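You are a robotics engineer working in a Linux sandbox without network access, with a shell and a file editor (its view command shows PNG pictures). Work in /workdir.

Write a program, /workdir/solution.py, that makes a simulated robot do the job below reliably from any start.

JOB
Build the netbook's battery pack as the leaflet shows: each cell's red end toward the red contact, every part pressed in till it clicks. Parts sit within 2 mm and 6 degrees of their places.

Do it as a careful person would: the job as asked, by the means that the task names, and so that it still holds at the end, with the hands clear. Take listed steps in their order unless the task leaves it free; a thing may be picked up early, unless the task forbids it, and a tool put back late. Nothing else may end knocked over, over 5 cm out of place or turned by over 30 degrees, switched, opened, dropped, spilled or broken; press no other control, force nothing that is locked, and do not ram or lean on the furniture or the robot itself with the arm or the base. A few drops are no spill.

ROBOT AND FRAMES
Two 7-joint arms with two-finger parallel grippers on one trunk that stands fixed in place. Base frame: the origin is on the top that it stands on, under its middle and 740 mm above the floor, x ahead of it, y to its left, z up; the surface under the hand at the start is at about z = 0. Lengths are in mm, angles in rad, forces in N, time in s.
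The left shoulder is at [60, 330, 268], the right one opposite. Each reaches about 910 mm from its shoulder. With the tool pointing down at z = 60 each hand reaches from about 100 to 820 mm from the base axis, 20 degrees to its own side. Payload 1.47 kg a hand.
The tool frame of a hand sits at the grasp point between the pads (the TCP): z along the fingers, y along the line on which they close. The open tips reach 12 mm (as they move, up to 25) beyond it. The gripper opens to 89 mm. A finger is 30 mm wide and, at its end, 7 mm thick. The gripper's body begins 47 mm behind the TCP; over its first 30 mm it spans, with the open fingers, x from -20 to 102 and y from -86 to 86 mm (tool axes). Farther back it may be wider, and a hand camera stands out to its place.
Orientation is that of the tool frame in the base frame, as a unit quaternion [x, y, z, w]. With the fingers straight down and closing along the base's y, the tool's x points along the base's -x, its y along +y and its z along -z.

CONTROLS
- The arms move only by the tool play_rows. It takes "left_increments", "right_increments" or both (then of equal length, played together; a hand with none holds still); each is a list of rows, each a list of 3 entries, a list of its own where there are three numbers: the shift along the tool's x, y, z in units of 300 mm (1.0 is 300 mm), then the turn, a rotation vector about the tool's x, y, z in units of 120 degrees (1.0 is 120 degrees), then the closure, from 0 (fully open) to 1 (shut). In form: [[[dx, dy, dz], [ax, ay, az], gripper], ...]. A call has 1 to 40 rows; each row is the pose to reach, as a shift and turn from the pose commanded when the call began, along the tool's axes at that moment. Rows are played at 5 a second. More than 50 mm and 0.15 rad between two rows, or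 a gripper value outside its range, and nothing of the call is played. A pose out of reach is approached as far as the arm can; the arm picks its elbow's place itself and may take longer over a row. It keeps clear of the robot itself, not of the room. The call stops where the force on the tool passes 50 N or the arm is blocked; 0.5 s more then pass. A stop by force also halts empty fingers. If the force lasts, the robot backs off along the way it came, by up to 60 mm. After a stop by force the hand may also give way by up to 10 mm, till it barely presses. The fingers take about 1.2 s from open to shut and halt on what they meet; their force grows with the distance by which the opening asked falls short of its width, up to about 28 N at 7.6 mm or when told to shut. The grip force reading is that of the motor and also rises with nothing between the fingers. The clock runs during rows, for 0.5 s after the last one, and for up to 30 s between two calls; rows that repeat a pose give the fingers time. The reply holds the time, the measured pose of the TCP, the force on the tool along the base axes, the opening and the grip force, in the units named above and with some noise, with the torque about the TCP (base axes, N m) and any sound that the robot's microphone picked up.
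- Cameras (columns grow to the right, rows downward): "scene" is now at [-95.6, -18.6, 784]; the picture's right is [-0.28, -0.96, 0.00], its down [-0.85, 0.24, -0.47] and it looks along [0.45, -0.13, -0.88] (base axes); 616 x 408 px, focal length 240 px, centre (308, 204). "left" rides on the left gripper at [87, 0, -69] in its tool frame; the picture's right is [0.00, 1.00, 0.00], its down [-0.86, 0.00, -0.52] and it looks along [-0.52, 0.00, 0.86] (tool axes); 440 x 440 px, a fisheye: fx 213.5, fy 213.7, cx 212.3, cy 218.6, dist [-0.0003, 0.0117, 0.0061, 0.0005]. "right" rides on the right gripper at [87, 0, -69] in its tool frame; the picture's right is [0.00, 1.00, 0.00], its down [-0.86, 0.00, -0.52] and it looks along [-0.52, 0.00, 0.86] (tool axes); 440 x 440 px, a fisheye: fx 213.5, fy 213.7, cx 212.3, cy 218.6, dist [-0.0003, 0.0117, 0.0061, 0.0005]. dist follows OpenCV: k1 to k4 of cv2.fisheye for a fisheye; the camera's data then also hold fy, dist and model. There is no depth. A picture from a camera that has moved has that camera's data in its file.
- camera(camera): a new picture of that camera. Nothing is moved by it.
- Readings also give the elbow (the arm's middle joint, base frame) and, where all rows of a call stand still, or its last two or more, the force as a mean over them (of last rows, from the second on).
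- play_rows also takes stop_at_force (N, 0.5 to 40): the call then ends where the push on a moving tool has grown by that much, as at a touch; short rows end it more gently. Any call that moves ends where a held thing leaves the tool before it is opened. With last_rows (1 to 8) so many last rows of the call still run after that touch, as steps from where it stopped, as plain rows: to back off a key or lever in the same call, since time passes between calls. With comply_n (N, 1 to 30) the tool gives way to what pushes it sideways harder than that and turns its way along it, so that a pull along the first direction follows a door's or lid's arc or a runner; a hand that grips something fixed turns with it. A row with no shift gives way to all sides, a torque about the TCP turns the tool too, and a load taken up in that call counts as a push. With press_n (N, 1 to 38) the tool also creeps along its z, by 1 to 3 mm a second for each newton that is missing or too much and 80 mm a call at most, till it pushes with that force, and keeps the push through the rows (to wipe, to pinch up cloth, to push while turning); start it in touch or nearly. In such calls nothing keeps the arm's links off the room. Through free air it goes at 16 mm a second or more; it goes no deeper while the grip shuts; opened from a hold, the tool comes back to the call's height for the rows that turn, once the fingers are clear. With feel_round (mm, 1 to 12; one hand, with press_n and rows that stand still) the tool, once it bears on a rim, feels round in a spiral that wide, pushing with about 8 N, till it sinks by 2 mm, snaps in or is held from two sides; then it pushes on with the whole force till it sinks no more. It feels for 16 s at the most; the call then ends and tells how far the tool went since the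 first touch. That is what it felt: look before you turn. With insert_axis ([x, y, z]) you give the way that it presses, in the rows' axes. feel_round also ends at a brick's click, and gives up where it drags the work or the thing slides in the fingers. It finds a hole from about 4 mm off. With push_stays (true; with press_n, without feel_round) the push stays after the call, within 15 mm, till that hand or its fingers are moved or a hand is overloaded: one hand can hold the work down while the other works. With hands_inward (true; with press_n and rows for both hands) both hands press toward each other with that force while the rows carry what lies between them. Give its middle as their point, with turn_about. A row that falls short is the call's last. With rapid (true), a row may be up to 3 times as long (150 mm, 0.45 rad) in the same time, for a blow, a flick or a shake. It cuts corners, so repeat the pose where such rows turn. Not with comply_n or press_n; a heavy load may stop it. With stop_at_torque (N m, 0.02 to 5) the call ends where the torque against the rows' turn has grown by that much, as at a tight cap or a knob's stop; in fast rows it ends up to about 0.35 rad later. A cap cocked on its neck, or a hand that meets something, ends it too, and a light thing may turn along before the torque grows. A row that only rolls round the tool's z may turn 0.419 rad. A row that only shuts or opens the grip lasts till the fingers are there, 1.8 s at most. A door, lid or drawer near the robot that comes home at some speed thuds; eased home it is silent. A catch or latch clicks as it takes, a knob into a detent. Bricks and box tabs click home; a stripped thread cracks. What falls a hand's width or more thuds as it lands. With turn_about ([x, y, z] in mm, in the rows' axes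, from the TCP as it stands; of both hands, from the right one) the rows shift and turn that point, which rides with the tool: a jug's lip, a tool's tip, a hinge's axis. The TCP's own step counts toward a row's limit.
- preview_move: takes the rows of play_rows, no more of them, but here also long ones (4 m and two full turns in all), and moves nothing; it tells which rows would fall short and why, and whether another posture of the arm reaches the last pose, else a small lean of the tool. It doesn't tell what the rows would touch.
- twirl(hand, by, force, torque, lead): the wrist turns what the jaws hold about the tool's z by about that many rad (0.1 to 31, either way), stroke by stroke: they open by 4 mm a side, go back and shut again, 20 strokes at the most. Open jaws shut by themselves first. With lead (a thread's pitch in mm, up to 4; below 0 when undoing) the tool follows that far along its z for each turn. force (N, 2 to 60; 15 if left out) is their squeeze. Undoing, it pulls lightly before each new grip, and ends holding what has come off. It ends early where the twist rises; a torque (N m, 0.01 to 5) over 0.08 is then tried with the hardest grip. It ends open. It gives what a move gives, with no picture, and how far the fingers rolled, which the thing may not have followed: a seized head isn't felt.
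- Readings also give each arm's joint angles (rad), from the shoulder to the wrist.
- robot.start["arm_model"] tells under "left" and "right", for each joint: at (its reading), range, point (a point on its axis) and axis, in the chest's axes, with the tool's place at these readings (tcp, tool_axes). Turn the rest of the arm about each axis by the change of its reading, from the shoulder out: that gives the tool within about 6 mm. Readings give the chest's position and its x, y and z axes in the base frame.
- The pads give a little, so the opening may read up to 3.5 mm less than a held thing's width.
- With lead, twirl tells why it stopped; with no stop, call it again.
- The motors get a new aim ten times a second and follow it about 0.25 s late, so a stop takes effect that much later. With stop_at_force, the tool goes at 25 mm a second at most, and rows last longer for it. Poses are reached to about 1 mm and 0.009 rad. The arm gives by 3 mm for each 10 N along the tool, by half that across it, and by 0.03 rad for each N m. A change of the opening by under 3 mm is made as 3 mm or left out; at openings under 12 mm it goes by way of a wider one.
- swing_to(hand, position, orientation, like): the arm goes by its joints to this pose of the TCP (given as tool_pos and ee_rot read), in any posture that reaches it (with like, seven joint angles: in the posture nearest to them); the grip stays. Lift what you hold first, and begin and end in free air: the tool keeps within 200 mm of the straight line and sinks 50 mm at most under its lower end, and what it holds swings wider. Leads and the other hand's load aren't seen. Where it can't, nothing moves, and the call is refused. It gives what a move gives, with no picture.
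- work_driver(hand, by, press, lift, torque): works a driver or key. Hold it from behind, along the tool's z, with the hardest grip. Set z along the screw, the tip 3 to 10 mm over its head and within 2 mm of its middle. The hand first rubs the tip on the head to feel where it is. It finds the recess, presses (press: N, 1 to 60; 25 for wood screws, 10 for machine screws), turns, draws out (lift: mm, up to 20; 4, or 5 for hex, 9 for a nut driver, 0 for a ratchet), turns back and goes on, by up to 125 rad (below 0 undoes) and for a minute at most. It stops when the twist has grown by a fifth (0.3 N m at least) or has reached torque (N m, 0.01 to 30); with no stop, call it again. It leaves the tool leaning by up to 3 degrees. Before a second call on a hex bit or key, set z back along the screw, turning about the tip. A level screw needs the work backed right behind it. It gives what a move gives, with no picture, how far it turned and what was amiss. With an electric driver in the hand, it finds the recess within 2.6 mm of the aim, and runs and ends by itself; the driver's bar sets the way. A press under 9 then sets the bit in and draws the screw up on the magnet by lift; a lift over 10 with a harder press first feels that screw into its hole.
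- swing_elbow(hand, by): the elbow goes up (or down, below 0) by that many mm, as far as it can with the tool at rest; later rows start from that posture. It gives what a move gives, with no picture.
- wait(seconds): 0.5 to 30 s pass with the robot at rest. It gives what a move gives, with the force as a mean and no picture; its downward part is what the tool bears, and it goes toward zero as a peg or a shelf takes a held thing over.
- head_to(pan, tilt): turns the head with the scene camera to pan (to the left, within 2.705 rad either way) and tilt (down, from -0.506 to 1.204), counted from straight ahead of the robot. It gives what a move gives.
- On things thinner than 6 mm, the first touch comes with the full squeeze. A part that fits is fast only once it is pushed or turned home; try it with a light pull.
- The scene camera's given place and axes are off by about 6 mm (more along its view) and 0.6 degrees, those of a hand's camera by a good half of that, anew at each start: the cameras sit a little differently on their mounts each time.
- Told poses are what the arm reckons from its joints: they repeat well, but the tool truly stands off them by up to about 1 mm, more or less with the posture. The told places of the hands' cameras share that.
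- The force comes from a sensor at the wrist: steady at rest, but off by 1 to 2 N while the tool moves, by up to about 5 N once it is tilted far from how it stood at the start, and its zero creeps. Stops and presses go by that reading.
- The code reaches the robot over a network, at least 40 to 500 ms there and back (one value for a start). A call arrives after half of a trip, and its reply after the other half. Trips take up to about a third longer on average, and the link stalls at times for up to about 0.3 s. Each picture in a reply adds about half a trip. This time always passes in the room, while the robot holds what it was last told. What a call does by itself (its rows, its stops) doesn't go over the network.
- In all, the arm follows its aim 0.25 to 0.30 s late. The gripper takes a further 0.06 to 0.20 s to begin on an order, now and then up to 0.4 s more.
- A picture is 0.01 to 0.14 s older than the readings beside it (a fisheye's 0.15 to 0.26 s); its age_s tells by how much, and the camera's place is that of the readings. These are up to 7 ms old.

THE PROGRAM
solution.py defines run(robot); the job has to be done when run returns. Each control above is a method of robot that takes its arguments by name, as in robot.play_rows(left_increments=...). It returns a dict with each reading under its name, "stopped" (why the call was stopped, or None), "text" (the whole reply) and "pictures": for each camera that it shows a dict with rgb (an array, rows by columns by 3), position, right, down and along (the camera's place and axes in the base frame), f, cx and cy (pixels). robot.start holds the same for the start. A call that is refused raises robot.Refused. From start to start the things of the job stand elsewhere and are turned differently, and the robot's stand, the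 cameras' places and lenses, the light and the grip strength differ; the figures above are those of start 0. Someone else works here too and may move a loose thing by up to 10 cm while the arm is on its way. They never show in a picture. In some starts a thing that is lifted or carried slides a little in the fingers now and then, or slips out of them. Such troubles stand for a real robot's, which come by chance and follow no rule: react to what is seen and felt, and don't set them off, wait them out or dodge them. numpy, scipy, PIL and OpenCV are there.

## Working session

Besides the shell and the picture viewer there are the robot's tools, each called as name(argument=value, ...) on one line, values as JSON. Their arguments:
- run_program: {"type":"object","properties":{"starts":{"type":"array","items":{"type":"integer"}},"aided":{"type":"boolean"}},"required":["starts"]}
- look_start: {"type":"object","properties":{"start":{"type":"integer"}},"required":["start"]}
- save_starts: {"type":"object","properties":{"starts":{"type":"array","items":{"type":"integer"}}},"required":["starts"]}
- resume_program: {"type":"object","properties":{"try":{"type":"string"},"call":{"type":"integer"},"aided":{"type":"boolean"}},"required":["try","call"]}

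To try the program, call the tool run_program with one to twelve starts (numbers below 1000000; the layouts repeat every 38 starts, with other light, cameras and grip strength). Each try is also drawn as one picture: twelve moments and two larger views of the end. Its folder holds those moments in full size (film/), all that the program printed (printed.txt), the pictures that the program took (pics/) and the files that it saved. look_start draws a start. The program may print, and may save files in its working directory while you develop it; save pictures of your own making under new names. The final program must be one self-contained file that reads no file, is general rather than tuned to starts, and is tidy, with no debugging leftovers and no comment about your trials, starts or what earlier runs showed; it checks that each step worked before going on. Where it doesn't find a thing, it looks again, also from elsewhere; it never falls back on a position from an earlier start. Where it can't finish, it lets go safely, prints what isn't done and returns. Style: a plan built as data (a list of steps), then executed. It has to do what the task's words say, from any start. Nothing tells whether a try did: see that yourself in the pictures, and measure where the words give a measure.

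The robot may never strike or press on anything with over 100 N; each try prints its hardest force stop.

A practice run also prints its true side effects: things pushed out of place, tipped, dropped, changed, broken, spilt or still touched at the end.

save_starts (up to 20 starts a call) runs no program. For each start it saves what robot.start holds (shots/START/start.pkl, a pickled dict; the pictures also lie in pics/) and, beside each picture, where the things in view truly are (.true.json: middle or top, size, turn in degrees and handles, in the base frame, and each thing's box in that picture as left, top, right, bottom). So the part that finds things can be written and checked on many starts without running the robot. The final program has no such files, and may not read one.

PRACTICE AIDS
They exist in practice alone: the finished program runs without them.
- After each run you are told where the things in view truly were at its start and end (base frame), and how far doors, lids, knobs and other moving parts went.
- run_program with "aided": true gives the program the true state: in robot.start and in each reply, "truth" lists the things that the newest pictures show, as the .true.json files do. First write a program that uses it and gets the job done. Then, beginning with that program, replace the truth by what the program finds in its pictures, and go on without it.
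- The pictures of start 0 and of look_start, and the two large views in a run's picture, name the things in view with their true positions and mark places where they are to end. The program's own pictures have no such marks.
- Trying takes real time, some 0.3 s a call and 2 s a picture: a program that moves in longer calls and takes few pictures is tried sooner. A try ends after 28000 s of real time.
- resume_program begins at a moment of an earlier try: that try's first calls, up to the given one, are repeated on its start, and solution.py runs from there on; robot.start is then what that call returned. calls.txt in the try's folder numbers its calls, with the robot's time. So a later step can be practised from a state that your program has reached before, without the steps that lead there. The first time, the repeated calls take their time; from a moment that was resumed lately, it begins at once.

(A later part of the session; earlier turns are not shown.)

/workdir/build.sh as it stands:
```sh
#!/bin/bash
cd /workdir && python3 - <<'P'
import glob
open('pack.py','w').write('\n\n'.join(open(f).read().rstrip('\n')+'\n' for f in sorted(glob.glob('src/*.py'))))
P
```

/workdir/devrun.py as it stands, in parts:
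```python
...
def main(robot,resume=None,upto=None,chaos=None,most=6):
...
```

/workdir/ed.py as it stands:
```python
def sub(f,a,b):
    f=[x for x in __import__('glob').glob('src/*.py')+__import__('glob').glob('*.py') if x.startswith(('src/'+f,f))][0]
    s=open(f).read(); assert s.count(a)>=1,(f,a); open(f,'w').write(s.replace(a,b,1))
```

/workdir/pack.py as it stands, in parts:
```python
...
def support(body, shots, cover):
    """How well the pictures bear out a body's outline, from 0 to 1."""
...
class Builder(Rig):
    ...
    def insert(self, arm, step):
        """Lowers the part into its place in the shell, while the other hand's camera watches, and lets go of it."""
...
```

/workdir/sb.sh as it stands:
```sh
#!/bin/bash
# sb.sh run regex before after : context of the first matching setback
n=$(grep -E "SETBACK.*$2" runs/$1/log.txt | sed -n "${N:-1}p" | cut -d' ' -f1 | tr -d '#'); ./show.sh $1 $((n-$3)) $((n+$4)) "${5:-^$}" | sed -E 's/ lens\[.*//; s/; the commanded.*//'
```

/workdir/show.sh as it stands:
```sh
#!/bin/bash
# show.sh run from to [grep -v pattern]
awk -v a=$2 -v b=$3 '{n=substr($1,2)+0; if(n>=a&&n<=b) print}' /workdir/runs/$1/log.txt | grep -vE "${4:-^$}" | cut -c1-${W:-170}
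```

```bash
cd /workdir; N=1 ./sb.sh 043_start192 'has been moved' 14 1 'swing'; echo; N=2 ./sb.sh 043_start192 'has been moved' 14 1 'swing'; ls runs/043_start192 | grep -E 'ov.*pick' | head -5; grep -l 'has been moved' runs/04*/log.txt runs/039*/log.txt
```

```text
#48 80s   find lid 0.86 [440.2, -44.9, 19.6] x[0.0, -1.0, -0.0] z[-0.01, -0.0, 1.0] err[0.2, 0.1, 0.6] true yaw-90.0 tilt0 4s
#48 80s   find cell 0.86 [424.6, -239.2, 26.1] x[0.01, -1.0, 0.01] z[0.0, 0.01, 1.0] err[0.6, 0.8, 0.1] true yaw-90.0 tilt4 12s
#48 80s   find cell 0.81 [392.8, -313.5, 21.1] x[-0.47, 0.89, -0.0] z[-0.0, 0.0, 1.0] err[0.8, -0.5, 0.1] true yaw118.0 tilt175 12s
#48 80s   find cell 0.79 [349.6, -238.8, 26.3] x[0.0, -1.0, 0.0] z[0.0, 0.0, 1.0] err[0.6, 1.2, 0.3] true yaw-90.0 tilt3 12s
#48 80s   find cell 0.77 [226.9, -402.5, 21.5] x[0.99, 0.16, 0.0] z[-0.0, 0.0, 1.0] err[-0.1, -0.5, 0.5] true yaw9.0 tilt25 12s
#48 80s   find cell 0.76 [488.8, -394.1, 21.2] x[-0.87, 0.49, 0.0] z[0.0, -0.0, 1.0] err[0.8, -0.1, 0.2] true yaw151.0 tilt11 12s
#48 80s   find cell 0.68 [175.2, -165.7, 9.0] x[0.12, -0.99, -0.0] z[0.0, -0.0, 1.0] err[0.2, 0.3, -0.0] true yaw-83.0 tilt11 12s
#48 80s   find blade connector 0.34 [264.0, -26.8, 15.7] x[0.8, -0.6, 0.0] z[-0.6, -0.8, -0.0] err[0.0, 0.2, 0.7] true yaw-37.0 tilt90 10s
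#48 80s   find yellow contact 0.72 [358.4, 137.5, 15.0] x[0.34, 0.94, 0.0] z[0.94, -0.34, -0.0] err[0.4, 0.5, -0.0] true yaw-21.0 tilt90 9s
#48 80s   find yellow contact 0.65 [416.7, 247.6, 15.0] x[-0.93, 0.36, 0.0] z[0.36, 0.93, 0.0] err[-0.3, -0.4, 0.0] true yaw-108.0 tilt90 9s
#48 80s   find red contact 0.61 [324.6, 293.0, 15.3] x[-0.35, 0.94, -0.0] z[0.94, 0.35, -0.0] err[-0.4, -0.0, 0.3] true yaw-157.0 tilt90 8s
#48 80s   find black contact 0.52 [415.9, 147.8, 15.1] x[-0.94, 0.34, 0.0] z[0.34, 0.94, 0.0] err[-0.1, -0.2, 0.1] true yaw-106.0 tilt90 13s
#48 80s   find protection board 0.62 [440.0, 203.4, 16.0] x[1.0, 0.08, -0.01] z[0.08, -1.0, -0.0] err[-0.0, 0.4, 1.0] true yaw5.0 tilt90 20s
#48 80s locate left 
#54 117s   find protection board 0.67 [440.3, 203.2, 15.6] x[1.0, 0.08, 0.0] z[0.08, -1.0, -0.0] err[0.3, 0.2, 0.6] true yaw5.0 tilt90 1s
#54 117s pick left 
#54 117s   orient kept 0.0
#55 121s    rows l n1 d[0.0, 0.0, 0.0] a[-0.0, 0.0, -0.0] feel None -> [387.9, 148.0, 69.1] F[0.2, -0.2, 0.3] w28.9 
#58 125s   pick sup [0.67, 0.69, 0.13] moved [-0.0, -0.1, 0.0, 0.1, -0.0, 0.0] err[0.3, 0.2, 0.4] true yaw5.0 tilt90
#58 125s SETBACK pick the protection board has been moved
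#58 125s back_off 
#58 125s ===== protection board cpu 96
#58 125s locate left 

#55 121s    rows l n1 d[0.0, 0.0, 0.0] a[-0.0, 0.0, -0.0] feel None -> [387.9, 148.0, 69.1] F[0.2, -0.2, 0.3] w28.9 
#58 125s   pick sup [0.67, 0.69, 0.13] moved [-0.0, -0.1, 0.0, 0.1, -0.0, 0.0] err[0.3, 0.2, 0.4] true yaw5.0 tilt90
#58 125s SETBACK pick the protection board has been moved
#58 125s back_off 
#58 125s ===== protection board cpu 96
#58 125s locate left 
#65 135s   find protection board 0.58 [439.9, 203.1, 15.7] x[1.0, 0.08, -0.0] z[0.08, -1.0, 0.0] err[-0.1, 0.1, 0.7] true yaw5.0 tilt90 4s
#65 135s pick left 
#65 135s   orient kept 0.0
#66 140s    rows l n1 d[-0.0, -0.0, -0.0] a[0.0, -0.0, 0.0] feel None -> [441.5, 199.6, 85.2] F[0.3, -0.1, 0.5] w28.9 
#69 144s   pick sup [0.47, 0.78, 0.15] moved [0.0, -0.2, 0.0, -0.1, -0.0, -0.1] err[-0.0, 0.1, 0.5] true yaw5.0 tilt90
#69 144s SETBACK pick the protection board has been moved
#69 144s back_off 
#70 146s ===== protection board cpu 104
#70 146s locate right 
ov0058_pick.jpg
ov0069_pick.jpg
ov0081_pick.jpg
ov0141_pick.jpg
ov0208_pick.jpg
runs/040_start177/log.txt
runs/043_start192/log.txt
runs/039_start174/log.txt
```

View /workdir/runs/043_start192/ov0069_pick.jpg

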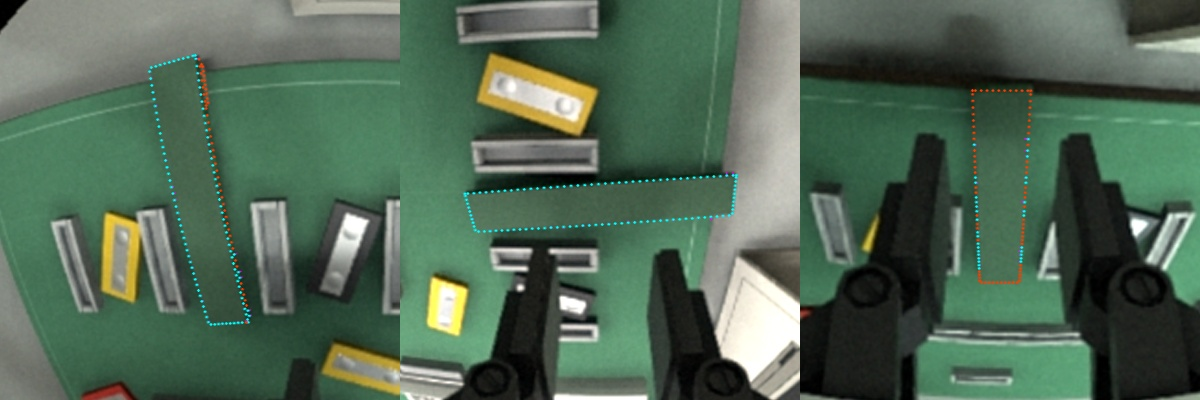

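```bash
cd /workdir; grep -h "pick sup" runs/04[0-3]*/log.txt runs/039*/log.txt | python3 -c "
import sys,re,ast
v=[]
for l in sys.stdin:
    s=ast.literal_eval(re.search(r'sup (\[.*?\])',l).group(1)); v.append((s[-1],s,l.strip()[:150]))
v.sort()
print(len(v))
for x in v[:25]: print(x[2])
"; grep -h -B1 'SETBACK.*has been moved' runs/040_start177/log.txt runs/039_start174/log.txt | cut -c1-200
```

```text
483
#454 814s   pick sup [0.54, 0.68, 0.0] moved [0.0, 0.3, 0.0, -0.0, 0.2, -0.1] err[0.0, 0.1, 0.3] true yaw180.0 tilt90 lens[-0.2, -0.0, 0.2, -0.0, -0.0
#545 1007s   pick sup [0.6, 0.6, 0.0] moved [-0.0, 0.1, -0.0, 0.0, 0.1, -0.0]  lens[-0.1, -0.0, 0.0, 0.0, -0.0, -0.0] lens[0.1, -0.0, -0.1, 0.0, 0.0, 
#630 1172s   pick sup [0.6, 0.6, 0.0] moved [-0.0, 0.2, 0.0, -0.0, 0.1, -0.0]  lens[-0.2, -0.0, 0.0, 0.0, -0.0, -0.0] lens[0.1, -0.1, -0.0, 0.0, 0.0, 
#704 1330s   pick sup [0.6, 0.63, 0.0] moved [-0.0, 0.4, -0.0, 0.0, 0.0, 0.1] err[0.2, 0.5, 0.6] true yaw180.0 tilt90 lens[-0.1, -0.0, 0.1, -0.0, -0.0
#473 853s   pick sup [0.62, 0.6, 0.0] moved [-0.0, 0.3, -0.0, 0.0, 0.1, -0.0]  lens[-0.0, -0.1, -0.0, 0.0, -0.0, 0.0] lens[-0.1, 0.0, 0.1, -0.0, -0.0,
#519 957s   pick sup [0.62, 0.61, 0.0] moved [-0.0, 0.4, -0.0, 0.0, 0.0, 0.0] err[0.0, 0.5, 0.6] true yaw180.0 tilt90 lens[0.0, -0.1, -0.0, 0.0, -0.0,
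#564 1040s   pick sup [0.62, 0.61, 0.0] moved [-0.0, 0.4, -0.0, 0.0, 0.0, 0.0] err[165.1, -0.6, -20.5] true yaw-90.0 tilt0 lens[0.0, -0.2, -0.0, 0.0, 
#657 1226s   pick sup [0.62, 0.62, 0.0] moved [-0.0, 0.4, 0.0, 0.0, 0.1, 0.1] err[0.1, 0.5, 0.5] true yaw180.0 tilt90 lens[0.1, -0.1, 0.0, 0.0, 0.0, 0
#436 778s   pick sup [0.65, 0.63, 0.0] moved [-0.0, 0.2, 0.1, -0.1, 0.1, -0.2] err[-0.3, -0.4, 0.2] true yaw180.0 tilt90 lens[0.0, -0.1, -0.1, 0.0, -0
#612 1138s   pick sup [0.67, 0.46, 0.0] moved [0.1, 0.2, -0.1, -0.1, -0.1, 0.0] err[0.5, 0.5, -0.1] true yaw180.0 tilt90 lens[-0.0, -0.1, 0.1, 0.0, -0
#237 428s   pick sup [0.67, 0.83, 0.0] moved [0.2, 0.2, 0.0, -0.1, 0.1, 0.1] err[61.6, 16.0, -0.4] true yaw-92.0 tilt90 lens[-0.4, -0.2, 0.1, 0.0, -0.
#693 1192s   pick sup [0.72, 0.7, 0.01] moved [-0.0, 0.3, 0.0, -0.0, 0.0, 0.1] err[0.2, 0.4, 0.4] true yaw180.0 tilt90 lens[0.0, -0.1, 0.0, 0.0, 0.0, 
#828 1417s   pick sup [0.63, 0.71, 0.02] moved [-0.0, 0.0, -0.0, -0.2, 0.1, 0.1] err[0.4, 0.6, 0.3] true yaw180.0 tilt90 lens[-0.2, -0.0, -0.0, -0.0, 
#1044 1798s   pick sup [0.65, 0.71, 0.02] moved [-0.1, 0.1, 0.0, 0.1, 0.0, -0.2] err[-0.2, 0.4, -0.1] true yaw180.0 tilt90 lens[-0.1, -0.0, -0.0, 0.0,
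#898 1534s   pick sup [0.66, 0.67, 0.02] moved [-0.0, 1.0, 0.2, 0.1, 0.0, -0.0] err[-0.3, -0.2, 1.1] true yaw180.0 tilt90 lens[0.0, 0.0, -0.0, -0.0, 0
#795 1358s   pick sup [0.67, 0.65, 0.02] moved [-0.0, 1.1, 0.2, 0.1, 0.1, -0.0] err[-0.1, -0.4, 1.4] true yaw180.0 tilt90 lens[-0.1, -0.1, -0.1, 0.0, 
#1060 1827s   pick sup [0.67, 0.66, 0.02] moved [-0.0, 1.0, 0.2, 0.1, 0.1, -0.1] err[-0.1, -0.3, 1.2] true yaw180.0 tilt90 lens[-0.1, -0.1, -0.1, 0.0,
#728 1248s   pick sup [0.67, 0.66, 0.02] moved [-0.0, 1.0, 0.2, 0.0, 0.1, -0.1] err[0.0, -0.5, 1.2] true yaw180.0 tilt90 lens[-0.1, -0.1, -0.1, 0.0, -
#957 1644s   pick sup [0.7, 0.7, 0.02] moved [-0.0, 0.4, 0.0, -0.0, 0.1, 0.1] err[0.3, 0.7, 0.5] true yaw180.0 tilt90 lens[-0.0, -0.1, 0.0, 0.0, -0.0,
#604 1049s   pick sup [0.71, 0.7, 0.02] moved [0.0, 0.3, 0.1, 0.0, 0.2, 0.0] err[0.0, 0.3, 0.3] true yaw180.0 tilt90 lens[-0.1, 0.1, 0.1, -0.0, -0.0, 
#1002 1719s   pick sup [0.71, 0.71, 0.02] moved [-0.0, 0.4, 0.0, -0.0, -0.0, 0.0] err[-0.0, 0.5, 0.5] true yaw180.0 tilt90 lens[-0.0, -0.0, 0.1, 0.0, 
#779 1332s   pick sup [0.72, 0.7, 0.02] moved [-0.0, 0.4, 0.0, 0.0, 0.0, 0.1] err[0.3, 0.4, 0.6] true yaw180.0 tilt90 lens[0.0, -0.1, 0.0, 0.0, 0.0, 0
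#176 314s   pick sup [0.47, 0.4, 0.12] moved [0.0, -0.2, -0.0, 0.0, -0.0, -0.0] err[0.1, -0.4, 0.0] true yaw-90.0 tilt0 lens[-0.0, -0.2, -0.1, 0.0, -0
#214 412s   pick sup [0.49, 0.43, 0.12] moved [0.1, -0.1, 0.0, -0.0, -0.1, 0.0] err[0.3, -0.0, 0.2] true yaw-90.0 tilt0 lens[-0.1, -0.1, -0.1, 0.0, -0
#58 125s   pick sup [0.67, 0.69, 0.13] moved [-0.0, -0.1, 0.0, 0.1, -0.0, 0.0] err[0.3, 0.2, 0.4] true yaw5.0 tilt90 lens[0.1, 0.0, -0.2, 0.0, 0.0, -0
#604 1049s   pick sup [0.71, 0.7, 0.02] moved [0.0, 0.3, 0.1, 0.0, 0.2, 0.0] err[0.0, 0.3, 0.3] true yaw180.0 tilt90 lens[-0.1, 0.1, 0.1, -0.0, -0.0, 0.0] lens[-0.1, -0.2, -0.0, 0.0, -0.0, 0.0]
#604 1049s SETBACK pick the yellow contact has been moved
--
#693 1192s   pick sup [0.72, 0.7, 0.01] moved [-0.0, 0.3, 0.0, -0.0, 0.0, 0.1] err[0.2, 0.4, 0.4] true yaw180.0 tilt90 lens[0.0, -0.1, 0.0, 0.0, 0.0, 0.0] lens[-0.1, -0.0, 0.1, -0.0, -0.0, -0.0]
#693 1192s SETBACK pick the yellow contact has been moved
--
#728 1248s   pick sup [0.67, 0.66, 0.02] moved [-0.0, 1.0, 0.2, 0.0, 0.1, -0.1] err[0.0, -0.5, 1.2] true yaw180.0 tilt90 lens[-0.1, -0.1, -0.1, 0.0, -0.0, 0.0] lens[0.0, 0.0, -0.0, -0.0, 0.0, 0.0]
#728 1248s SETBACK pick the yellow contact has been moved
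--
#779 1332s   pick sup [0.72, 0.7, 0.02] moved [-0.0, 0.4, 0.0, 0.0, 0.0, 0.1] err[0.3, 0.4, 0.6] true yaw180.0 tilt90 lens[0.0, -0.1, 0.0, 0.0, 0.0, 0.0] lens[-0.1, -0.0, 0.1, -0.0, -0.0, -0.0]
#779 1332s SETBACK pick the yellow contact has been moved
--
#795 1358s   pick sup [0.67, 0.65, 0.02] moved [-0.0, 1.1, 0.2, 0.1, 0.1, -0.0] err[-0.1, -0.4, 1.4] true yaw180.0 tilt90 lens[-0.1, -0.1, -0.1, 0.0, -0.0, 0.0] lens[-0.0, -0.0, -0.0, -0.0, 0.0, 0.0]
#795 1358s SETBACK pick the yellow contact has been moved
--
#828 1417s   pick sup [0.63, 0.71, 0.02] moved [-0.0, 0.0, -0.0, -0.2, 0.1, 0.1] err[0.4, 0.6, 0.3] true yaw180.0 tilt90 lens[-0.2, -0.0, -0.0, -0.0, -0.0, -0.0] lens[-0.1, -0.2, -0.0, 0.0, -0.0, 0.0]
#828 1417s SETBACK pick the yellow contact has been moved
--
#898 1534s   pick sup [0.66, 0.67, 0.02] moved [-0.0, 1.0, 0.2, 0.1, 0.0, -0.0] err[-0.3, -0.2, 1.1] true yaw180.0 tilt90 lens[0.0, 0.0, -0.0, -0.0, 0.0, 0.0] lens[-0.1, -0.1, -0.1, 0.0, -0.0, -0.0]
#898 1534s SETBACK pick the yellow contact has been moved
--
#957 1644s   pick sup [0.7, 0.7, 0.02] moved [-0.0, 0.4, 0.0, -0.0, 0.1, 0.1] err[0.3, 0.7, 0.5] true yaw180.0 tilt90 lens[-0.0, -0.1, 0.0, 0.0, -0.0, 0.0] lens[-0.1, 0.0, 0.1, -0.0, -0.0, -0.0]
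#957 1644s SETBACK pick the yellow contact has been moved
--
#1002 1719s   pick sup [0.71, 0.71, 0.02] moved [-0.0, 0.4, 0.0, -0.0, -0.0, 0.0] err[-0.0, 0.5, 0.5] true yaw180.0 tilt90 lens[-0.0, -0.0, 0.1, 0.0, -0.0, -0.0] lens[0.0, -0.1, 0.0, 0.0, 0.0, 0.0]
#1002 1719s SETBACK pick the yellow contact has been moved
--
#1044 1798s   pick sup [0.65, 0.71, 0.02] moved [-0.1, 0.1, 0.0, 0.1, 0.0, -0.2] err[-0.2, 0.4, -0.1] true yaw180.0 tilt90 lens[-0.1, -0.0, -0.0, 0.0, -0.0, 0.0] lens[0.1, -0.0, 0.1, -0.0, 0.0, 0.0]
#1044 1798s SETBACK pick the yellow contact has been moved
--
#1060 1827s   pick sup [0.67, 0.66, 0.02] moved [-0.0, 1.0, 0.2, 0.1, 0.1, -0.1] err[-0.1, -0.3, 1.2] true yaw180.0 tilt90 lens[-0.1, -0.1, -0.1, 0.0, -0.0, 0.0] lens[-0.0, 0.0, -0.0, -0.0, 0.0, 0.0]
#1060 1827s SETBACK pick the yellow contact has been moved
--
#237 428s   pick sup [0.67, 0.83, 0.0] moved [0.2, 0.2, 0.0, -0.1, 0.1, 0.1] err[61.6, 16.0, -0.4] true yaw-92.0 tilt90 lens[-0.4, -0.2, 0.1, 0.0, -0.1, -0.0] lens[0.2, -0.4, -0.2, 0.1, 0.0, 0.0]
#237 428s SETBACK pick the red contact has been moved
```

```bash
cd /workdir; python3 - <<'P'
from ed import sub
sub('60','< min(0.2, support(guess, shots, cover) - 0.4)','< min(0.1, support(guess, shots, cover) - 0.4)')
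P
./build.sh; grep -n "min(0.1, support" pack.py; cat > solution.py <<'E'
import sys; sys.path.insert(0,'/workdir')
import devrun
def run(robot): devrun.main(robot,chaos={'*':0,'lid':0.45},most=2)
E
python3 -c "import pack"
```

```text
1308:        if in_view and support(guess, [last], cover) < min(0.1, support(guess, shots, cover) - 0.4):
```

run_program(starts=[198,199,200,201,202,203,204,205], aided=true)

```text
start 198: the program ran to its end; ended at 1162 s after 705 calls; force stops 0; side effects: none; picture: runs/044_start198/film.png
truly, at the start (base frame, mm): black contact middle [322.0, 56.0, 15.0], turned -27.0 degrees; link contact middle [388.0, 101.0, 15.0], turned 73.0 degrees; link contact middle [496.0, 230.0, 11.0], turned 0.0 degrees; red contact middle [432.0, 272.0, 15.0], turned 97.0 degrees; lithium cell middle [466.0, -284.0, 21.0], turned -92.0 degrees; lithium cell middle [429.0, -438.0, 21.0], turned -149.0 degrees; lithium cell middle [349.0, -290.0, 26.0], turned -90.0 degrees; lithium cell middle [352.0, -456.0, 21.0], turned 79.0 degrees; lithium cell middle [221.0, -230.0, 21.0], turned 67.0 degrees; lithium cell middle [132.0, -65.0, 9.0], turned 35.0 degrees; protection board middle [348.0, 275.0, 15.0], turned -58.0 degrees; blade connector middle [185.0, 100.0, 12.0], turned -73.0 degrees; battery lid middle [440.0, -95.0, 19.0], turned -90.0 degrees; battery leaflet middle [605.0, -95.0, 133.0], turned -90.0 degrees; battery shell middle [330.0, -95.0, 23.0], turned -90.0 degrees; green work board middle [340.0, -95.0, 10.0], turned -90.0 degrees
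truly, at the end (base frame, mm): black contact middle [335.0, 12.0, 24.0], turned 90.0 degrees; link contact middle [336.0, -59.0, 24.0], turned 90.0 degrees; link contact middle [336.0, -131.0, 24.0], turned 90.0 degrees; red contact middle [336.0, -202.0, 24.0], turned 89.0 degrees; lithium cell middle [347.0, -23.0, 23.0], turned -90.0 degrees; lithium cell middle [325.0, -167.0, 23.0], turned -90.0 degrees; lithium cell middle [324.0, -24.0, 23.0], turned -90.0 degrees; lithium cell middle [347.0, -166.0, 23.0], turned -90.0 degrees; lithium cell middle [347.0, -95.0, 23.0], turned -90.0 degrees; lithium cell middle [325.0, -95.0, 23.0], turned -90.0 degrees; battery lid middle [330.0, -95.0, 29.0], turned -90.0 degrees
protection board: pressed in
blade connector: pressed in
black contact: pressed in
red contact: pressed in
left link: pressed in
right link: pressed in
left back cell: pressed in
middle back cell: pressed in
right back cell: pressed in
left front cell: pressed in
middle front cell: pressed in
right front cell: pressed in
lid: pressed in

start 199: the program ran to its end; ended at 1282 s after 711 calls; force stops 0; side effects: none; picture: runs/044_start199/film.png
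truly, at the start (base frame, mm): black contact middle [384.0, 180.0, 15.0], turned -13.0 degrees; link contact middle [475.0, 243.0, 15.0], turned -69.0 degrees; link contact middle [380.0, 394.0, 15.0], turned 120.0 degrees; red contact middle [288.0, 286.0, 15.0], turned 28.0 degrees; lithium cell middle [401.0, -159.0, 21.0], turned 90.0 degrees; lithium cell middle [291.0, -197.0, 21.0], turned 137.0 degrees; lithium cell middle [317.0, -103.0, 21.0], turned 118.0 degrees; lithium cell middle [369.0, -392.0, 9.0], turned -1.0 degrees; lithium cell middle [119.0, -59.0, 9.0], turned 50.0 degrees; lithium cell middle [218.0, -303.0, 21.0], turned 92.0 degrees; protection board middle [286.0, 420.0, 15.0], turned 72.0 degrees; blade connector middle [239.0, 32.0, 15.0], turned 13.0 degrees; battery lid middle [440.0, 55.0, 19.0], turned -90.0 degrees; battery leaflet middle [605.0, 55.0, 133.0], turned -90.0 degrees; battery shell middle [330.0, 55.0, 23.0], turned -90.0 degrees; green work board middle [340.0, 55.0, 10.0], turned -90.0 degrees
truly, at the end (base frame, mm): battery lid middle [330.0, 55.0, 29.0], turned -90.0 degrees
protection board: pressed in
blade connector: pressed in
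black contact: pressed in
red contact: pressed in
left link: pressed in
right link: pressed in
left back cell: pressed in
middle back cell: pressed in
right back cell: pressed in
left front cell: pressed in
middle front cell: pressed in
right front cell: pressed in
lid: the lid slipped out of the left hand
lid: pressed in

start 200: the program ran to its end; ended at 1570 s after 894 calls; force stops 0; side effects: none; picture: runs/044_start200/film.png
truly, at the start (base frame, mm): black contact middle [291.0, 65.0, 15.0], turned -118.0 degrees; link contact middle [420.0, 53.0, 15.0], turned -61.0 degrees; link contact middle [415.0, 301.0, 10.0], turned 88.0 degrees; red contact middle [350.0, 247.0, 15.0], turned 103.0 degrees; lithium cell middle [374.0, -290.0, 26.0], turned -90.0 degrees; lithium cell middle [345.0, -405.0, 21.0], turned 86.0 degrees; lithium cell middle [299.0, -290.0, 26.0], turned -90.0 degrees; lithium cell middle [426.0, -356.0, 21.0], turned -4.0 degrees; lithium cell middle [167.0, -327.0, 21.0], turned -83.0 degrees; lithium cell middle [188.0, -205.0, 21.0], turned -65.0 degrees; protection board middle [283.0, 287.0, 15.0], turned 111.0 degrees; blade connector middle [200.0, 189.0, 15.0], turned 86.0 degrees; battery lid middle [390.0, -95.0, 19.0], turned -90.0 degrees; battery leaflet middle [557.0, -91.0, 133.0], turned -89.0 degrees; battery shell middle [280.0, -95.0, 23.0], turned -90.0 degrees; green work board middle [290.0, -95.0, 10.0], turned -90.0 degrees
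truly, at the end (base frame, mm): black contact middle [285.0, 13.0, 24.0], turned -90.0 degrees; link contact middle [285.0, -130.0, 24.0], turned 90.0 degrees; link contact middle [285.0, -59.0, 24.0], turned -89.0 degrees; red contact middle [286.0, -202.0, 24.0], turned 90.0 degrees; lithium cell middle [297.0, -95.0, 23.0], turned -90.0 degrees; lithium cell middle [274.0, -95.0, 23.0], turned -90.0 degrees; lithium cell middle [296.0, -23.0, 23.0], turned -90.0 degrees; lithium cell middle [297.0, -166.0, 23.0], turned -90.0 degrees; lithium cell middle [274.0, -166.0, 23.0], turned -90.0 degrees; lithium cell middle [274.0, -23.0, 23.0], turned -90.0 degrees; battery lid middle [280.0, -95.0, 29.0], turned -90.0 degrees
protection board: the plug of the protection board is not to be seen
protection board: the plug of the protection board is not to be seen
protection board: the plug of the protection board is not to be seen
protection board: pressed in
blade connector: pressed in
black contact: pressed in
red contact: pressed in
left link: pressed in
right link: pressed in
left back cell: pressed in
middle back cell: pressed in
right back cell: pressed in
left front cell: pressed in
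middle front cell: pressed in
right front cell: pressed in
lid: pressed in

start 201: the program ran to its end; ended at 1516 s after 955 calls; force stops 0; side effects: none; picture: runs/044_start201/film.png
truly, at the start (base frame, mm): black contact middle [488.0, 50.0, 15.0], turned 2.0 degrees; link contact middle [466.0, 169.0, 15.0], turned -118.0 degrees; link contact middle [361.0, 308.0, 15.0], turned 57.0 degrees; red contact middle [354.0, 356.0, 15.0], turned 146.0 degrees; lithium cell middle [424.0, -190.0, 26.0], turned -90.0 degrees; lithium cell middle [450.0, -340.0, 21.0], turned -88.0 degrees; lithium cell middle [349.0, -190.0, 26.0], turned -90.0 degrees; lithium cell middle [373.0, -344.0, 21.0], turned 87.0 degrees; lithium cell middle [171.0, -107.0, 16.0], turned -160.0 degrees; lithium cell middle [260.0, -235.0, 21.0], turned -40.0 degrees; protection board middle [495.0, 354.0, 14.0], turned 173.0 degrees; blade connector middle [244.0, 362.0, 15.0], turned -24.0 degrees; battery lid middle [440.0, 5.0, 19.0], turned -90.0 degrees; battery leaflet middle [609.0, 2.0, 133.0], turned -91.0 degrees; battery shell middle [330.0, 5.0, 23.0], turned -90.0 degrees; green work board middle [340.0, 5.0, 10.0], turned -90.0 degrees
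truly, at the end (base frame, mm): battery lid middle [330.0, 4.0, 29.0], turned -90.0 degrees
protection board: the protection board slipped out of the right hand
protection board: pressed in
blade connector: pressed in
black contact: pressed in
red contact: the red contact slipped out of the left hand
red contact: pressed in
left link: pressed in
right link: pressed in
left back cell: pressed in
middle back cell: pressed in
right back cell: the cell slipped out of the right hand
right back cell: pressed in
left front cell: pressed in
middle front cell: pressed in
right front cell: pressed in
lid: the lid slipped out of the left hand
lid: the lid slipped out of the left hand
lid: pressed in

start 202: the program ran to its end; ended at 1775 s after 877 calls; force stops 0; side effects: none; picture: runs/044_start202/film.png
truly, at the start (base frame, mm): black contact middle [303.0, 97.0, 15.0], turned -46.0 degrees; link contact middle [450.0, 30.0, 10.0], turned -1.0 degrees; link contact middle [440.0, 248.0, 15.0], turned -5.0 degrees; red contact middle [383.0, 276.0, 15.0], turned 83.0 degrees; lithium cell middle [340.0, -222.0, 21.0], turned 165.0 degrees; lithium cell middle [386.0, -450.0, 21.0], turned 3.0 degrees; lithium cell middle [265.0, -289.0, 21.0], turned 89.0 degrees; lithium cell middle [322.0, -453.0, 21.0], turned -93.0 degrees; lithium cell middle [157.0, -421.0, 21.0], turned -152.0 degrees; lithium cell middle [116.0, -223.0, 9.0], turned -63.0 degrees; protection board middle [296.0, 237.0, 15.0], turned 133.0 degrees; blade connector middle [199.0, -35.0, 15.0], turned 58.0 degrees; battery lid middle [390.0, -95.0, 19.0], turned -90.0 degrees; battery leaflet middle [556.0, -86.0, 133.0], turned -90.0 degrees; battery shell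 middle [280.0, -95.0, 23.0], turned -90.0 degrees; green work board middle [290.0, -95.0, 10.0], turned -90.0 degrees
truly, at the end (base frame, mm): black contact middle [286.0, 12.0, 24.0], turned -91.0 degrees; link contact middle [286.0, -131.0, 24.0], turned 90.0 degrees; link contact middle [286.0, -59.0, 24.0], turned -89.0 degrees; red contact middle [286.0, -202.0, 24.0], turned -89.0 degrees; lithium cell middle [297.0, -24.0, 23.0], turned -90.0 degrees; lithium cell middle [297.0, -167.0, 23.0], turned -90.0 degrees; lithium cell middle [275.0, -95.0, 23.0], turned -90.0 degrees; lithium cell middle [297.0, -95.0, 23.0], turned -90.0 degrees; lithium cell middle [275.0, -24.0, 23.0], turned -90.0 degrees; lithium cell middle [275.0, -167.0, 23.0], turned -90.0 degrees; battery lid middle [280.0, -95.0, 29.0], turned -90.0 degrees
protection board: pressed in
blade connector: pressed in
black contact: pressed in
red contact: pressed in
left link: pressed in
right link: pressed in
left back cell: the fingers met something beside the cell
left back cell: the fingers met something beside the cell
left back cell: pressed in
middle back cell: the cell slipped out of the right hand
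middle back cell: pressed in
right back cell: pressed in
left front cell: pressed in
middle front cell: pressed in
right front cell: pressed in
lid: the lid slipped out of the right hand
lid: the lid slipped out of the right hand
lid: pressed in

start 203: the program ran to its end; ended at 1523 s after 740 calls; force stops 0; side effects: none; picture: runs/044_start203/film.png
truly, at the start (base frame, mm): black contact middle [363.0, 19.0, 15.0], turned 18.0 degrees; link contact middle [472.0, 6.0, 15.0], turned -159.0 degrees; link contact middle [497.0, 171.0, 11.0], turned 0.0 degrees; red contact middle [441.0, 249.0, 10.0], turned 90.0 degrees; lithium cell middle [469.0, -314.0, 21.0], turned 52.0 degrees; lithium cell middle [399.0, -365.0, 21.0], turned 100.0 degrees; lithium cell middle [349.0, -340.0, 26.0], turned -90.0 degrees; lithium cell middle [481.0, -385.0, 21.0], turned -11.0 degrees; lithium cell middle [201.0, -322.0, 21.0], turned 161.0 degrees; lithium cell middle [207.0, -235.0, 21.0], turned 71.0 degrees; protection board middle [325.0, 100.0, 25.0], turned -90.0 degrees; blade connector middle [269.0, -72.0, 15.0], turned -70.0 degrees; battery lid middle [440.0, -145.0, 19.0], turned -90.0 degrees; battery shell middle [330.0, -145.0, 23.0], turned -90.0 degrees; green work board middle [340.0, -145.0, 10.0], turned -90.0 degrees; battery leaflet middle [605.0, -145.0, 133.0], turned -90.0 degrees
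truly, at the end (base frame, mm): black contact middle [336.0, -38.0, 24.0], turned 91.0 degrees; link contact middle [336.0, -109.0, 24.0], turned 90.0 degrees; link contact middle [336.0, -181.0, 24.0], turned -90.0 degrees; red contact middle [336.0, -252.0, 24.0], turned 89.0 degrees; lithium cell middle [347.0, -73.0, 23.0], turned -90.0 degrees; lithium cell middle [325.0, -216.0, 23.0], turned -90.0 degrees; lithium cell middle [347.0, -145.0, 23.0], turned -90.0 degrees; lithium cell middle [347.0, -216.0, 23.0], turned -90.0 degrees; lithium cell middle [325.0, -73.0, 23.0], turned -90.0 degrees; battery lid middle [330.0, -145.0, 29.0], turned -90.0 degrees; battery shell middle [330.0, -145.0, 23.0], turned -90.0 degrees
protection board: pressed in
blade connector: pressed in
black contact: pressed in
red contact: pressed in
left link: pressed in
right link: pressed in
left back cell: pressed in
middle back cell: pressed in
right back cell: pressed in
left front cell: pressed in
middle front cell: pressed in
right front cell: the cell slipped out of the right hand
right front cell: pressed in
lid: the lid slipped out of the right hand
lid: the lid slipped out of the right hand
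lid: pressed in

start 204: the program ran to its end; ended at 1232 s after 740 calls; force stops 0; side effects: none; picture: runs/044_start204/film.png
truly, at the start (base frame, mm): black contact middle [324.0, 121.0, 15.0], turned -64.0 degrees; link contact middle [453.0, 150.0, 15.0], turned 135.0 degrees; link contact middle [446.0, 239.0, 15.0], turned 18.0 degrees; red contact middle [482.0, 255.0, 15.0], turned 0.0 degrees; lithium cell middle [440.0, -198.0, 21.0], turned 155.0 degrees; lithium cell middle [483.0, -381.0, 21.0], turned -103.0 degrees; lithium cell middle [323.0, -211.0, 21.0], turned 26.0 degrees; lithium cell middle [410.0, -415.0, 21.0], turned 174.0 degrees; lithium cell middle [203.0, -298.0, 21.0], turned -113.0 degrees; lithium cell middle [226.0, -86.0, 21.0], turned 37.0 degrees; protection board middle [310.0, 312.0, 15.0], turned -35.0 degrees; blade connector middle [209.0, 87.0, 15.0], turned 135.0 degrees; battery lid middle [440.0, -45.0, 19.0], turned -90.0 degrees; battery shell middle [330.0, -45.0, 23.0], turned -90.0 degrees; green work board middle [340.0, -45.0, 10.0], turned -90.0 degrees; battery leaflet middle [613.0, -55.0, 133.0], turned -89.0 degrees
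truly, at the end (base frame, mm): black contact middle [336.0, 62.0, 24.0], turned -90.0 degrees; link contact middle [336.0, -9.0, 24.0], turned -89.0 degrees; link contact middle [336.0, -81.0, 24.0], turned 89.0 degrees; red contact middle [336.0, -152.0, 24.0], turned 90.0 degrees; lithium cell middle [325.0, -45.0, 23.0], turned -89.0 degrees; lithium cell middle [347.0, 26.0, 23.0], turned -90.0 degrees; lithium cell middle [325.0, -117.0, 23.0], turned -90.0 degrees; lithium cell middle [325.0, 26.0, 23.0], turned -90.0 degrees; lithium cell middle [347.0, -117.0, 23.0], turned -90.0 degrees; lithium cell middle [347.0, -45.0, 23.0], turned -90.0 degrees; battery lid middle [330.0, -45.0, 29.0], turned -90.0 degrees
protection board: the plug of the protection board is not to be seen
protection board: pressed in
blade connector: pressed in
black contact: pressed in
red contact: pressed in
left link: pressed in
right link: pressed in
left back cell: pressed in
middle back cell: pressed in
right back cell: pressed in
left front cell: pressed in
middle front cell: pressed in
right front cell: pressed in
lid: the lid slipped out of the right hand
lid: pressed in

start 205: the program ran to its end; ended at 1570 s after 794 calls; force stops 0; side effects: none; picture: runs/044_start205/film.png
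truly, at the start (base frame, mm): black contact middle [373.0, 196.0, 15.0], turned -171.0 degrees; link contact middle [289.0, 170.0, 15.0], turned -48.0 degrees; link contact middle [490.0, 305.0, 15.0], turned 0.0 degrees; red contact middle [422.0, 380.0, 15.0], turned 83.0 degrees; lithium cell middle [461.0, -178.0, 21.0], turned -121.0 degrees; lithium cell middle [316.0, -358.0, 21.0], turned -98.0 degrees; lithium cell middle [326.0, -152.0, 21.0], turned 37.0 degrees; lithium cell middle [288.0, -234.0, 21.0], turned -161.0 degrees; lithium cell middle [155.0, -127.0, 9.0], turned 145.0 degrees; lithium cell middle [237.0, -68.0, 21.0], turned -96.0 degrees; protection board middle [428.0, 250.0, 15.0], turned -176.0 degrees; blade connector middle [164.0, 3.0, 3.0], turned -19.0 degrees; battery lid middle [440.0, 5.0, 19.0], turned -90.0 degrees; battery leaflet middle [610.0, -16.0, 133.0], turned -90.0 degrees; battery shell middle [330.0, 5.0, 23.0], turned -90.0 degrees; green work board middle [340.0, 5.0, 10.0], turned -90.0 degrees
truly, at the end (base frame, mm): battery lid middle [330.0, 4.0, 29.0], turned -90.0 degrees
protection board: pressed in
blade connector: the blade connector leaves the other hand no room
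blade connector: pressed in
black contact: pressed in
red contact: pressed in
left link: pressed in
right link: pressed in
left back cell: pressed in
middle back cell: pressed in
right back cell: pressed in
left front cell: pressed in
middle front cell: pressed in
right front cell: pressed in
lid: pressed in
```

```bash
cd /workdir; for d in runs/044_start*; do echo $d $(grep -c REFUSED $d/log.txt) $(grep -ciE 'blocked|stopped' $d/log.txt) $(grep -c CHAOS $d/log.txt) $(tail -1 $d/log.txt); done; grep -hE 'REFUSED|blocked|Traceback' runs/044_*/log.txt | cut -c1-260 | head -20; grep -hE ' dq(0\.[2-9]|[1-9])' runs/044_*/log.txt | cut -c1-200 | head
```

```text
runs/044_start198 0 14 0 #705 1162s end cpu 361
runs/044_start199 0 14 1 #711 1282s end cpu 363
runs/044_start200 50 20 0 #844 1570s end cpu 433
runs/044_start201 45 17 1 #910 1516s end cpu 452
runs/044_start202 0 27 2 #877 1775s end cpu 565
runs/044_start203 0 16 2 #740 1523s end cpu 418
runs/044_start204 0 13 1 #740 1232s end cpu 385
runs/044_start205 0 16 0 #794 1570s end cpu 399
#700 1297s REFUSED swing_to it found no way there; nothing moved [182.1, -324.4, 80.9] [1.3, 0.87, 0.0, 1.19, 0.29, 1.14, -0.27]
#700 1297s REFUSED swing_to it found no way there; nothing moved [182.1, -324.4, 80.9] [1.3, 0.87, 0.0, 1.19, 0.29, 1.14, -0.27]
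#701 1300s REFUSED swing_to it found no way there; nothing moved [182.1, -324.4, 80.9] [1.3, 0.87, 0.0, 1.19, 0.29, 1.14, -0.27]
#702 1302s REFUSED swing_to it found no way there; nothing moved [182.1, -324.4, 80.9] [1.3, 0.87, 0.0, 1.19, 0.29, 1.14, -0.27]
#703 1303s REFUSED swing_to it found no way there; nothing moved [182.1, -324.4, 80.9] [1.3, 0.87, 0.0, 1.19, 0.29, 1.14, -0.27]
#704 1305s REFUSED swing_to it found no way there; nothing moved [182.3, -326.4, 80.9] [1.3, 0.88, 0.0, 1.17, 0.29, 1.14, -0.27]
#705 1307s REFUSED swing_to it found no way there; nothing moved [182.3, -326.4, 80.9] [1.3, 0.88, 0.0, 1.17, 0.29, 1.14, -0.27]
#707 1310s REFUSED swing_to it found no way there; nothing moved [182.3, -326.4, 80.9] [1.3, 0.88, 0.0, 1.17, 0.29, 1.14, -0.27]
#708 1312s REFUSED swing_to it found no way there; nothing moved [182.3, -326.4, 80.9] [1.3, 0.88, 0.0, 1.17, 0.29, 1.14, -0.27]
#709 1314s REFUSED swing_to it found no way there; nothing moved [182.3, -326.4, 80.9] [1.3, 0.88, 0.0, 1.17, 0.29, 1.14, -0.27]
#710 1316s REFUSED swing_to it found no way there; nothing moved [181.8, -322.4, 80.9] [1.3, 0.86, 0.0, 1.2, 0.29, 1.13, -0.27]
#712 1320s REFUSED swing_to it found no way there; nothing moved [181.8, -322.4, 80.9] [1.3, 0.86, 0.0, 1.2, 0.29, 1.13, -0.27]
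#713 1326s REFUSED swing_to it found no way there; nothing moved [182.1, -324.4, 80.9] [1.3, 0.87, 0.0, 1.19, 0.29, 1.14, 2.87]
#716 1335s REFUSED swing_to it found no way there; nothing moved [182.1, -324.4, 80.9] [1.3, 0.87, 0.0, 1.19, 0.29, 1.14, 2.87]
#716 1335s REFUSED swing_to it found no way there; nothing moved [182.1, -324.4, 80.9] [1.3, 0.87, 0.0, 1.19, 0.29, 1.14, 2.87]
#717 1338s REFUSED swing_to it found no way there; nothing moved [182.1, -324.4, 80.9] [1.3, 0.87, 0.0, 1.19, 0.29, 1.14, 2.87]
#718 1340s REFUSED swing_to it found no way there; nothing moved [182.1, -324.4, 80.9] [1.3, 0.87, 0.0, 1.19, 0.29, 1.14, 2.87]
#719 1341s REFUSED swing_to it found no way there; nothing moved [182.3, -326.4, 80.9] [1.3, 0.88, 0.0, 1.17, 0.29, 1.14, 2.87]
#720 1343s REFUSED swing_to it found no way there; nothing moved [182.3, -326.4, 80.9] [1.3, 0.88, 0.0, 1.17, 0.29, 1.14, 2.87]
#722 1346s REFUSED swing_to it found no way there; nothing moved [182.3, -326.4, 80.9] [1.3, 0.88, 0.0, 1.17, 0.29, 1.14, 2.87]
#179 332s    swing l [276.0, -24.0, 95.0] q[1.0, 0.0, 0.0, 2.4, -0.0, 0.7, 2.1] dq0.23 w44.1 
#190 345s    swing l [233.0, -12.0, 83.0] q[1.1, -0.0, 0.0, 2.5, -0.0, 0.6, 1.9] dq0.29 w19.2 
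#201 367s    swing r [235.0, -88.0, 81.0] q[0.7, -0.0, 0.0, 2.5, 0.4, 1.0, -1.6] dq0.24 w0.0 
#215 386s    swing r [257.0, 21.0, 87.0] q[1.2, -0.0, 0.0, 2.6, -0.8, 0.6, 0.5] dq0.20 w40.2 
#216 389s    swing r [240.0, 89.0, 100.0] q[1.3, 0.0, 0.0, 2.5, -1.7, 0.5, 2.3] dq0.28 w40.2 
#255 447s    swing l [434.0, 276.0, 81.0] q[0.1, -0.0, 0.0, 2.6, -0.0, 0.6, -2.0] dq0.24 w0.0 
#265 461s    swing l [429.0, 274.0, 77.0] q[0.1, -0.0, 0.0, 2.6, 0.0, 0.6, -0.4] dq0.20 w50.4 
#273 474s    swing l [435.0, 276.0, 81.0] q[0.4, -0.0, -0.2, 2.6, -0.0, 0.6, -1.9] dq0.37 w40.2 
#312 538s    swing l [384.0, 101.0, 82.0] q[0.6, 0.0, 0.0, 2.5, -0.0, 0.6, 0.6] dq0.36 w50.4 
#315 543s    swing l [391.0, 105.0, 82.0] q[0.6, 0.0, 0.0, 2.5, -0.0, 0.6, -1.5] dq0.28 w50.4 
```

```bash
cd /workdir; grep -nE "inspect|orient|SETBACK|lay_down|=====|hand_over" runs/044_start200/log.txt | head -50 | cut -c1-160; echo; grep -nE "inspect|orient|SETBACK|lay_down|=====|hand_over" runs/044_start204/log.txt | head -20 | cut -c1-160; N=1 ./sb.sh 044_start202 'met something' 10 1 swing;  N=2 ./sb.sh 044_start202 'met something' 10 1 swing
```

```text
2:#0 0s ===== protection board cpu 1
43:#55 128s   orient kept 0.0
54:#65 144s ===== protection board cpu 144
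55:#65 144s inspect left 
59:#70 152s   orient kept 0.08
60:#70 152s SETBACK inspect the plug of the protection board is not to be seen
62:#70 152s ===== protection board cpu 146
63:#70 152s inspect left 
67:#75 160s   orient kept 0.01
68:#75 160s SETBACK inspect the plug of the protection board is not to be seen
74:#79 167s ===== protection board cpu 147
75:#79 167s inspect left 
81:#86 179s   orient kept 0.0
82:#86 179s SETBACK inspect the plug of the protection board is not to be seen
89:#91 189s ===== protection board cpu 148
90:#91 189s lay_down left 
96:#96 202s ===== protection board cpu 149
104:#104 219s   orient kept 0.0
114:#113 234s ===== protection board cpu 155
115:#113 234s inspect right 
120:#119 246s   orient kept 0.83
121:#119 246s ===== protection board cpu 157
122:#119 246s hand_over right 
133:#130 264s   orient kept 0.0
143:#138 275s ===== protection board cpu 159
153:#148 292s   orient kept 0.0
172:#164 313s ===== blade connector cpu 162
190:#182 352s ===== blade connector cpu 174
191:#182 352s hand_over right 
201:#192 367s   orient kept 0.39
210:#199 378s ===== blade connector cpu 175
218:#207 392s   orient kept 0.73
243:#229 417s ===== black contact cpu 178
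263:#248 454s ===== black contact cpu 189
264:#248 454s hand_over left 
280:#263 476s ===== black contact cpu 190
308:#289 514s ===== red contact cpu 195
331:#314 562s ===== red contact cpu 209
332:#314 562s hand_over left 
349:#330 585s ===== red contact cpu 212
377:#356 622s ===== left link cpu 215
399:#379 702s ===== left link cpu 260
400:#379 702s lay_down left 
407:#385 715s ===== left link cpu 261
426:#403 746s ===== left link cpu 267
427:#403 746s hand_over left 
443:#418 770s ===== left link cpu 268
463:#437 807s ===== right link cpu 271
482:#455 840s ===== right link cpu 276
483:#455 840s hand_over left 

2:#0 0s ===== protection board cpu 1
42:#54 117s   orient kept 0.0
51:#62 133s ===== protection board cpu 154
52:#62 133s inspect left 
56:#67 140s   orient kept 0.0
57:#67 140s SETBACK inspect the plug of the protection board is not to be seen
59:#67 140s ===== protection board cpu 155
60:#67 140s inspect left 
64:#72 149s   orient FLIPPED 0.44
65:#72 149s ===== protection board cpu 157
66:#72 149s hand_over left 
74:#80 161s   orient kept 0.0
83:#87 170s ===== protection board cpu 158
92:#96 185s   orient kept 0.0
111:#112 204s ===== blade connector cpu 161
127:#128 237s ===== blade connector cpu 173
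128:#128 237s hand_over left 
138:#138 250s   orient kept 0.02
146:#144 259s ===== blade connector cpu 175
155:#153 272s   orient kept 0.12
#480 925s   find cell 0.77 [338.4, -228.3, 20.7] x[-0.97, 0.25, 0.0] z[0.0, -0.0, 1.0] err[-0.6, -0.3, -0.3] true yaw165.0 tilt128 1s
#480 925s pick right 
#481 933s    rows r n1 d[-0.0, -0.0, 0.0] a[0.0, -0.0, 0.0] feel None -> [344.8, -288.8, 94.2] F[0.6, 0.0, 0.5] w28.1 
#484 936s   pick sup [0.77, 0.76, 0.64] moved [-0.4, -0.4, -0.2, -0.1, 0.0, 0.0] err[-0.1, 0.1, -0.5] true yaw165.0 tilt128
#484 936s close_on right w18.0 gap5 cost0.3 tool [2.0, -5.8, 21.6] x[1.0, 0.0, 0.0] z[0.0, 0.26, -0.97]
#485 939s    rows r n1 d[-0.5, -0.0, 19.9] a[-0.1, 0.0, -0.1] feel 6 -> [339.7, -217.5, 61.6] F[0.3, -0.2, 0.6] w28.1 
#486 940s    rows r n1 d[0.0, 0.3, -0.0] a[-0.1, -0.0, -0.1] feel 6 -> [339.8, -217.1, 61.8] F[0.2, -0.3, 0.6] w28.1 
#487 942s    rows r n5 d[0.1, 0.3, 20.3] a[-0.1, 0.0, -0.1] feel 4 -> [339.7, -219.6, 50.2] F[0.5, 0.3, 1.2] w28.1 stopped in row 5 (right hand): the force on the tool ch
#488 943s    rows r n3 d[0.0, 0.0, -35.0] a[-0.0, -0.0, -0.0] feel None -> [341.2, -210.6, 84.4] F[0.1, -0.1, 0.3] w28.1 
#488 943s SETBACK close_on the fingers met something beside the cell
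#488 943s SETBACK pick the fingers met something beside the cell
#488 943s back_off 
#488 943s ===== left back cell cpu 323
#488 943s locate right 
#480 925s   find cell 0.77 [338.4, -228.3, 20.7] x[-0.97, 0.25, 0.0] z[0.0, -0.0, 1.0] err[-0.6, -0.3, -0.3] true yaw165.0 tilt128 1s
#480 925s pick right 
#481 933s    rows r n1 d[-0.0, -0.0, 0.0] a[0.0, -0.0, 0.0] feel None -> [344.8, -288.8, 94.2] F[0.6, 0.0, 0.5] w28.1 
#484 936s   pick sup [0.77, 0.76, 0.64] moved [-0.4, -0.4, -0.2, -0.1, 0.0, 0.0] err[-0.1, 0.1, -0.5] true yaw165.0 tilt128
#484 936s close_on right w18.0 gap5 cost0.3 tool [2.0, -5.8, 21.6] x[1.0, 0.0, 0.0] z[0.0, 0.26, -0.97]
#485 939s    rows r n1 d[-0.5, -0.0, 19.9] a[-0.1, 0.0, -0.1] feel 6 -> [339.7, -217.5, 61.6] F[0.3, -0.2, 0.6] w28.1 
#486 940s    rows r n1 d[0.0, 0.3, -0.0] a[-0.1, -0.0, -0.1] feel 6 -> [339.8, -217.1, 61.8] F[0.2, -0.3, 0.6] w28.1 
#487 942s    rows r n5 d[0.1, 0.3, 20.3] a[-0.1, 0.0, -0.1] feel 4 -> [339.7, -219.6, 50.2] F[0.5, 0.3, 1.2] w28.1 stopped in row 5 (right hand): the force on the tool ch
#488 943s    rows r n3 d[0.0, 0.0, -35.0] a[-0.0, -0.0, -0.0] feel None -> [341.2, -210.6, 84.4] F[0.1, -0.1, 0.3] w28.1 
#488 943s SETBACK close_on the fingers met something beside the cell
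#488 943s SETBACK pick the fingers met something beside the cell
#488 943s back_off 
#488 943s ===== left back cell cpu 323
#488 943s locate right 
```

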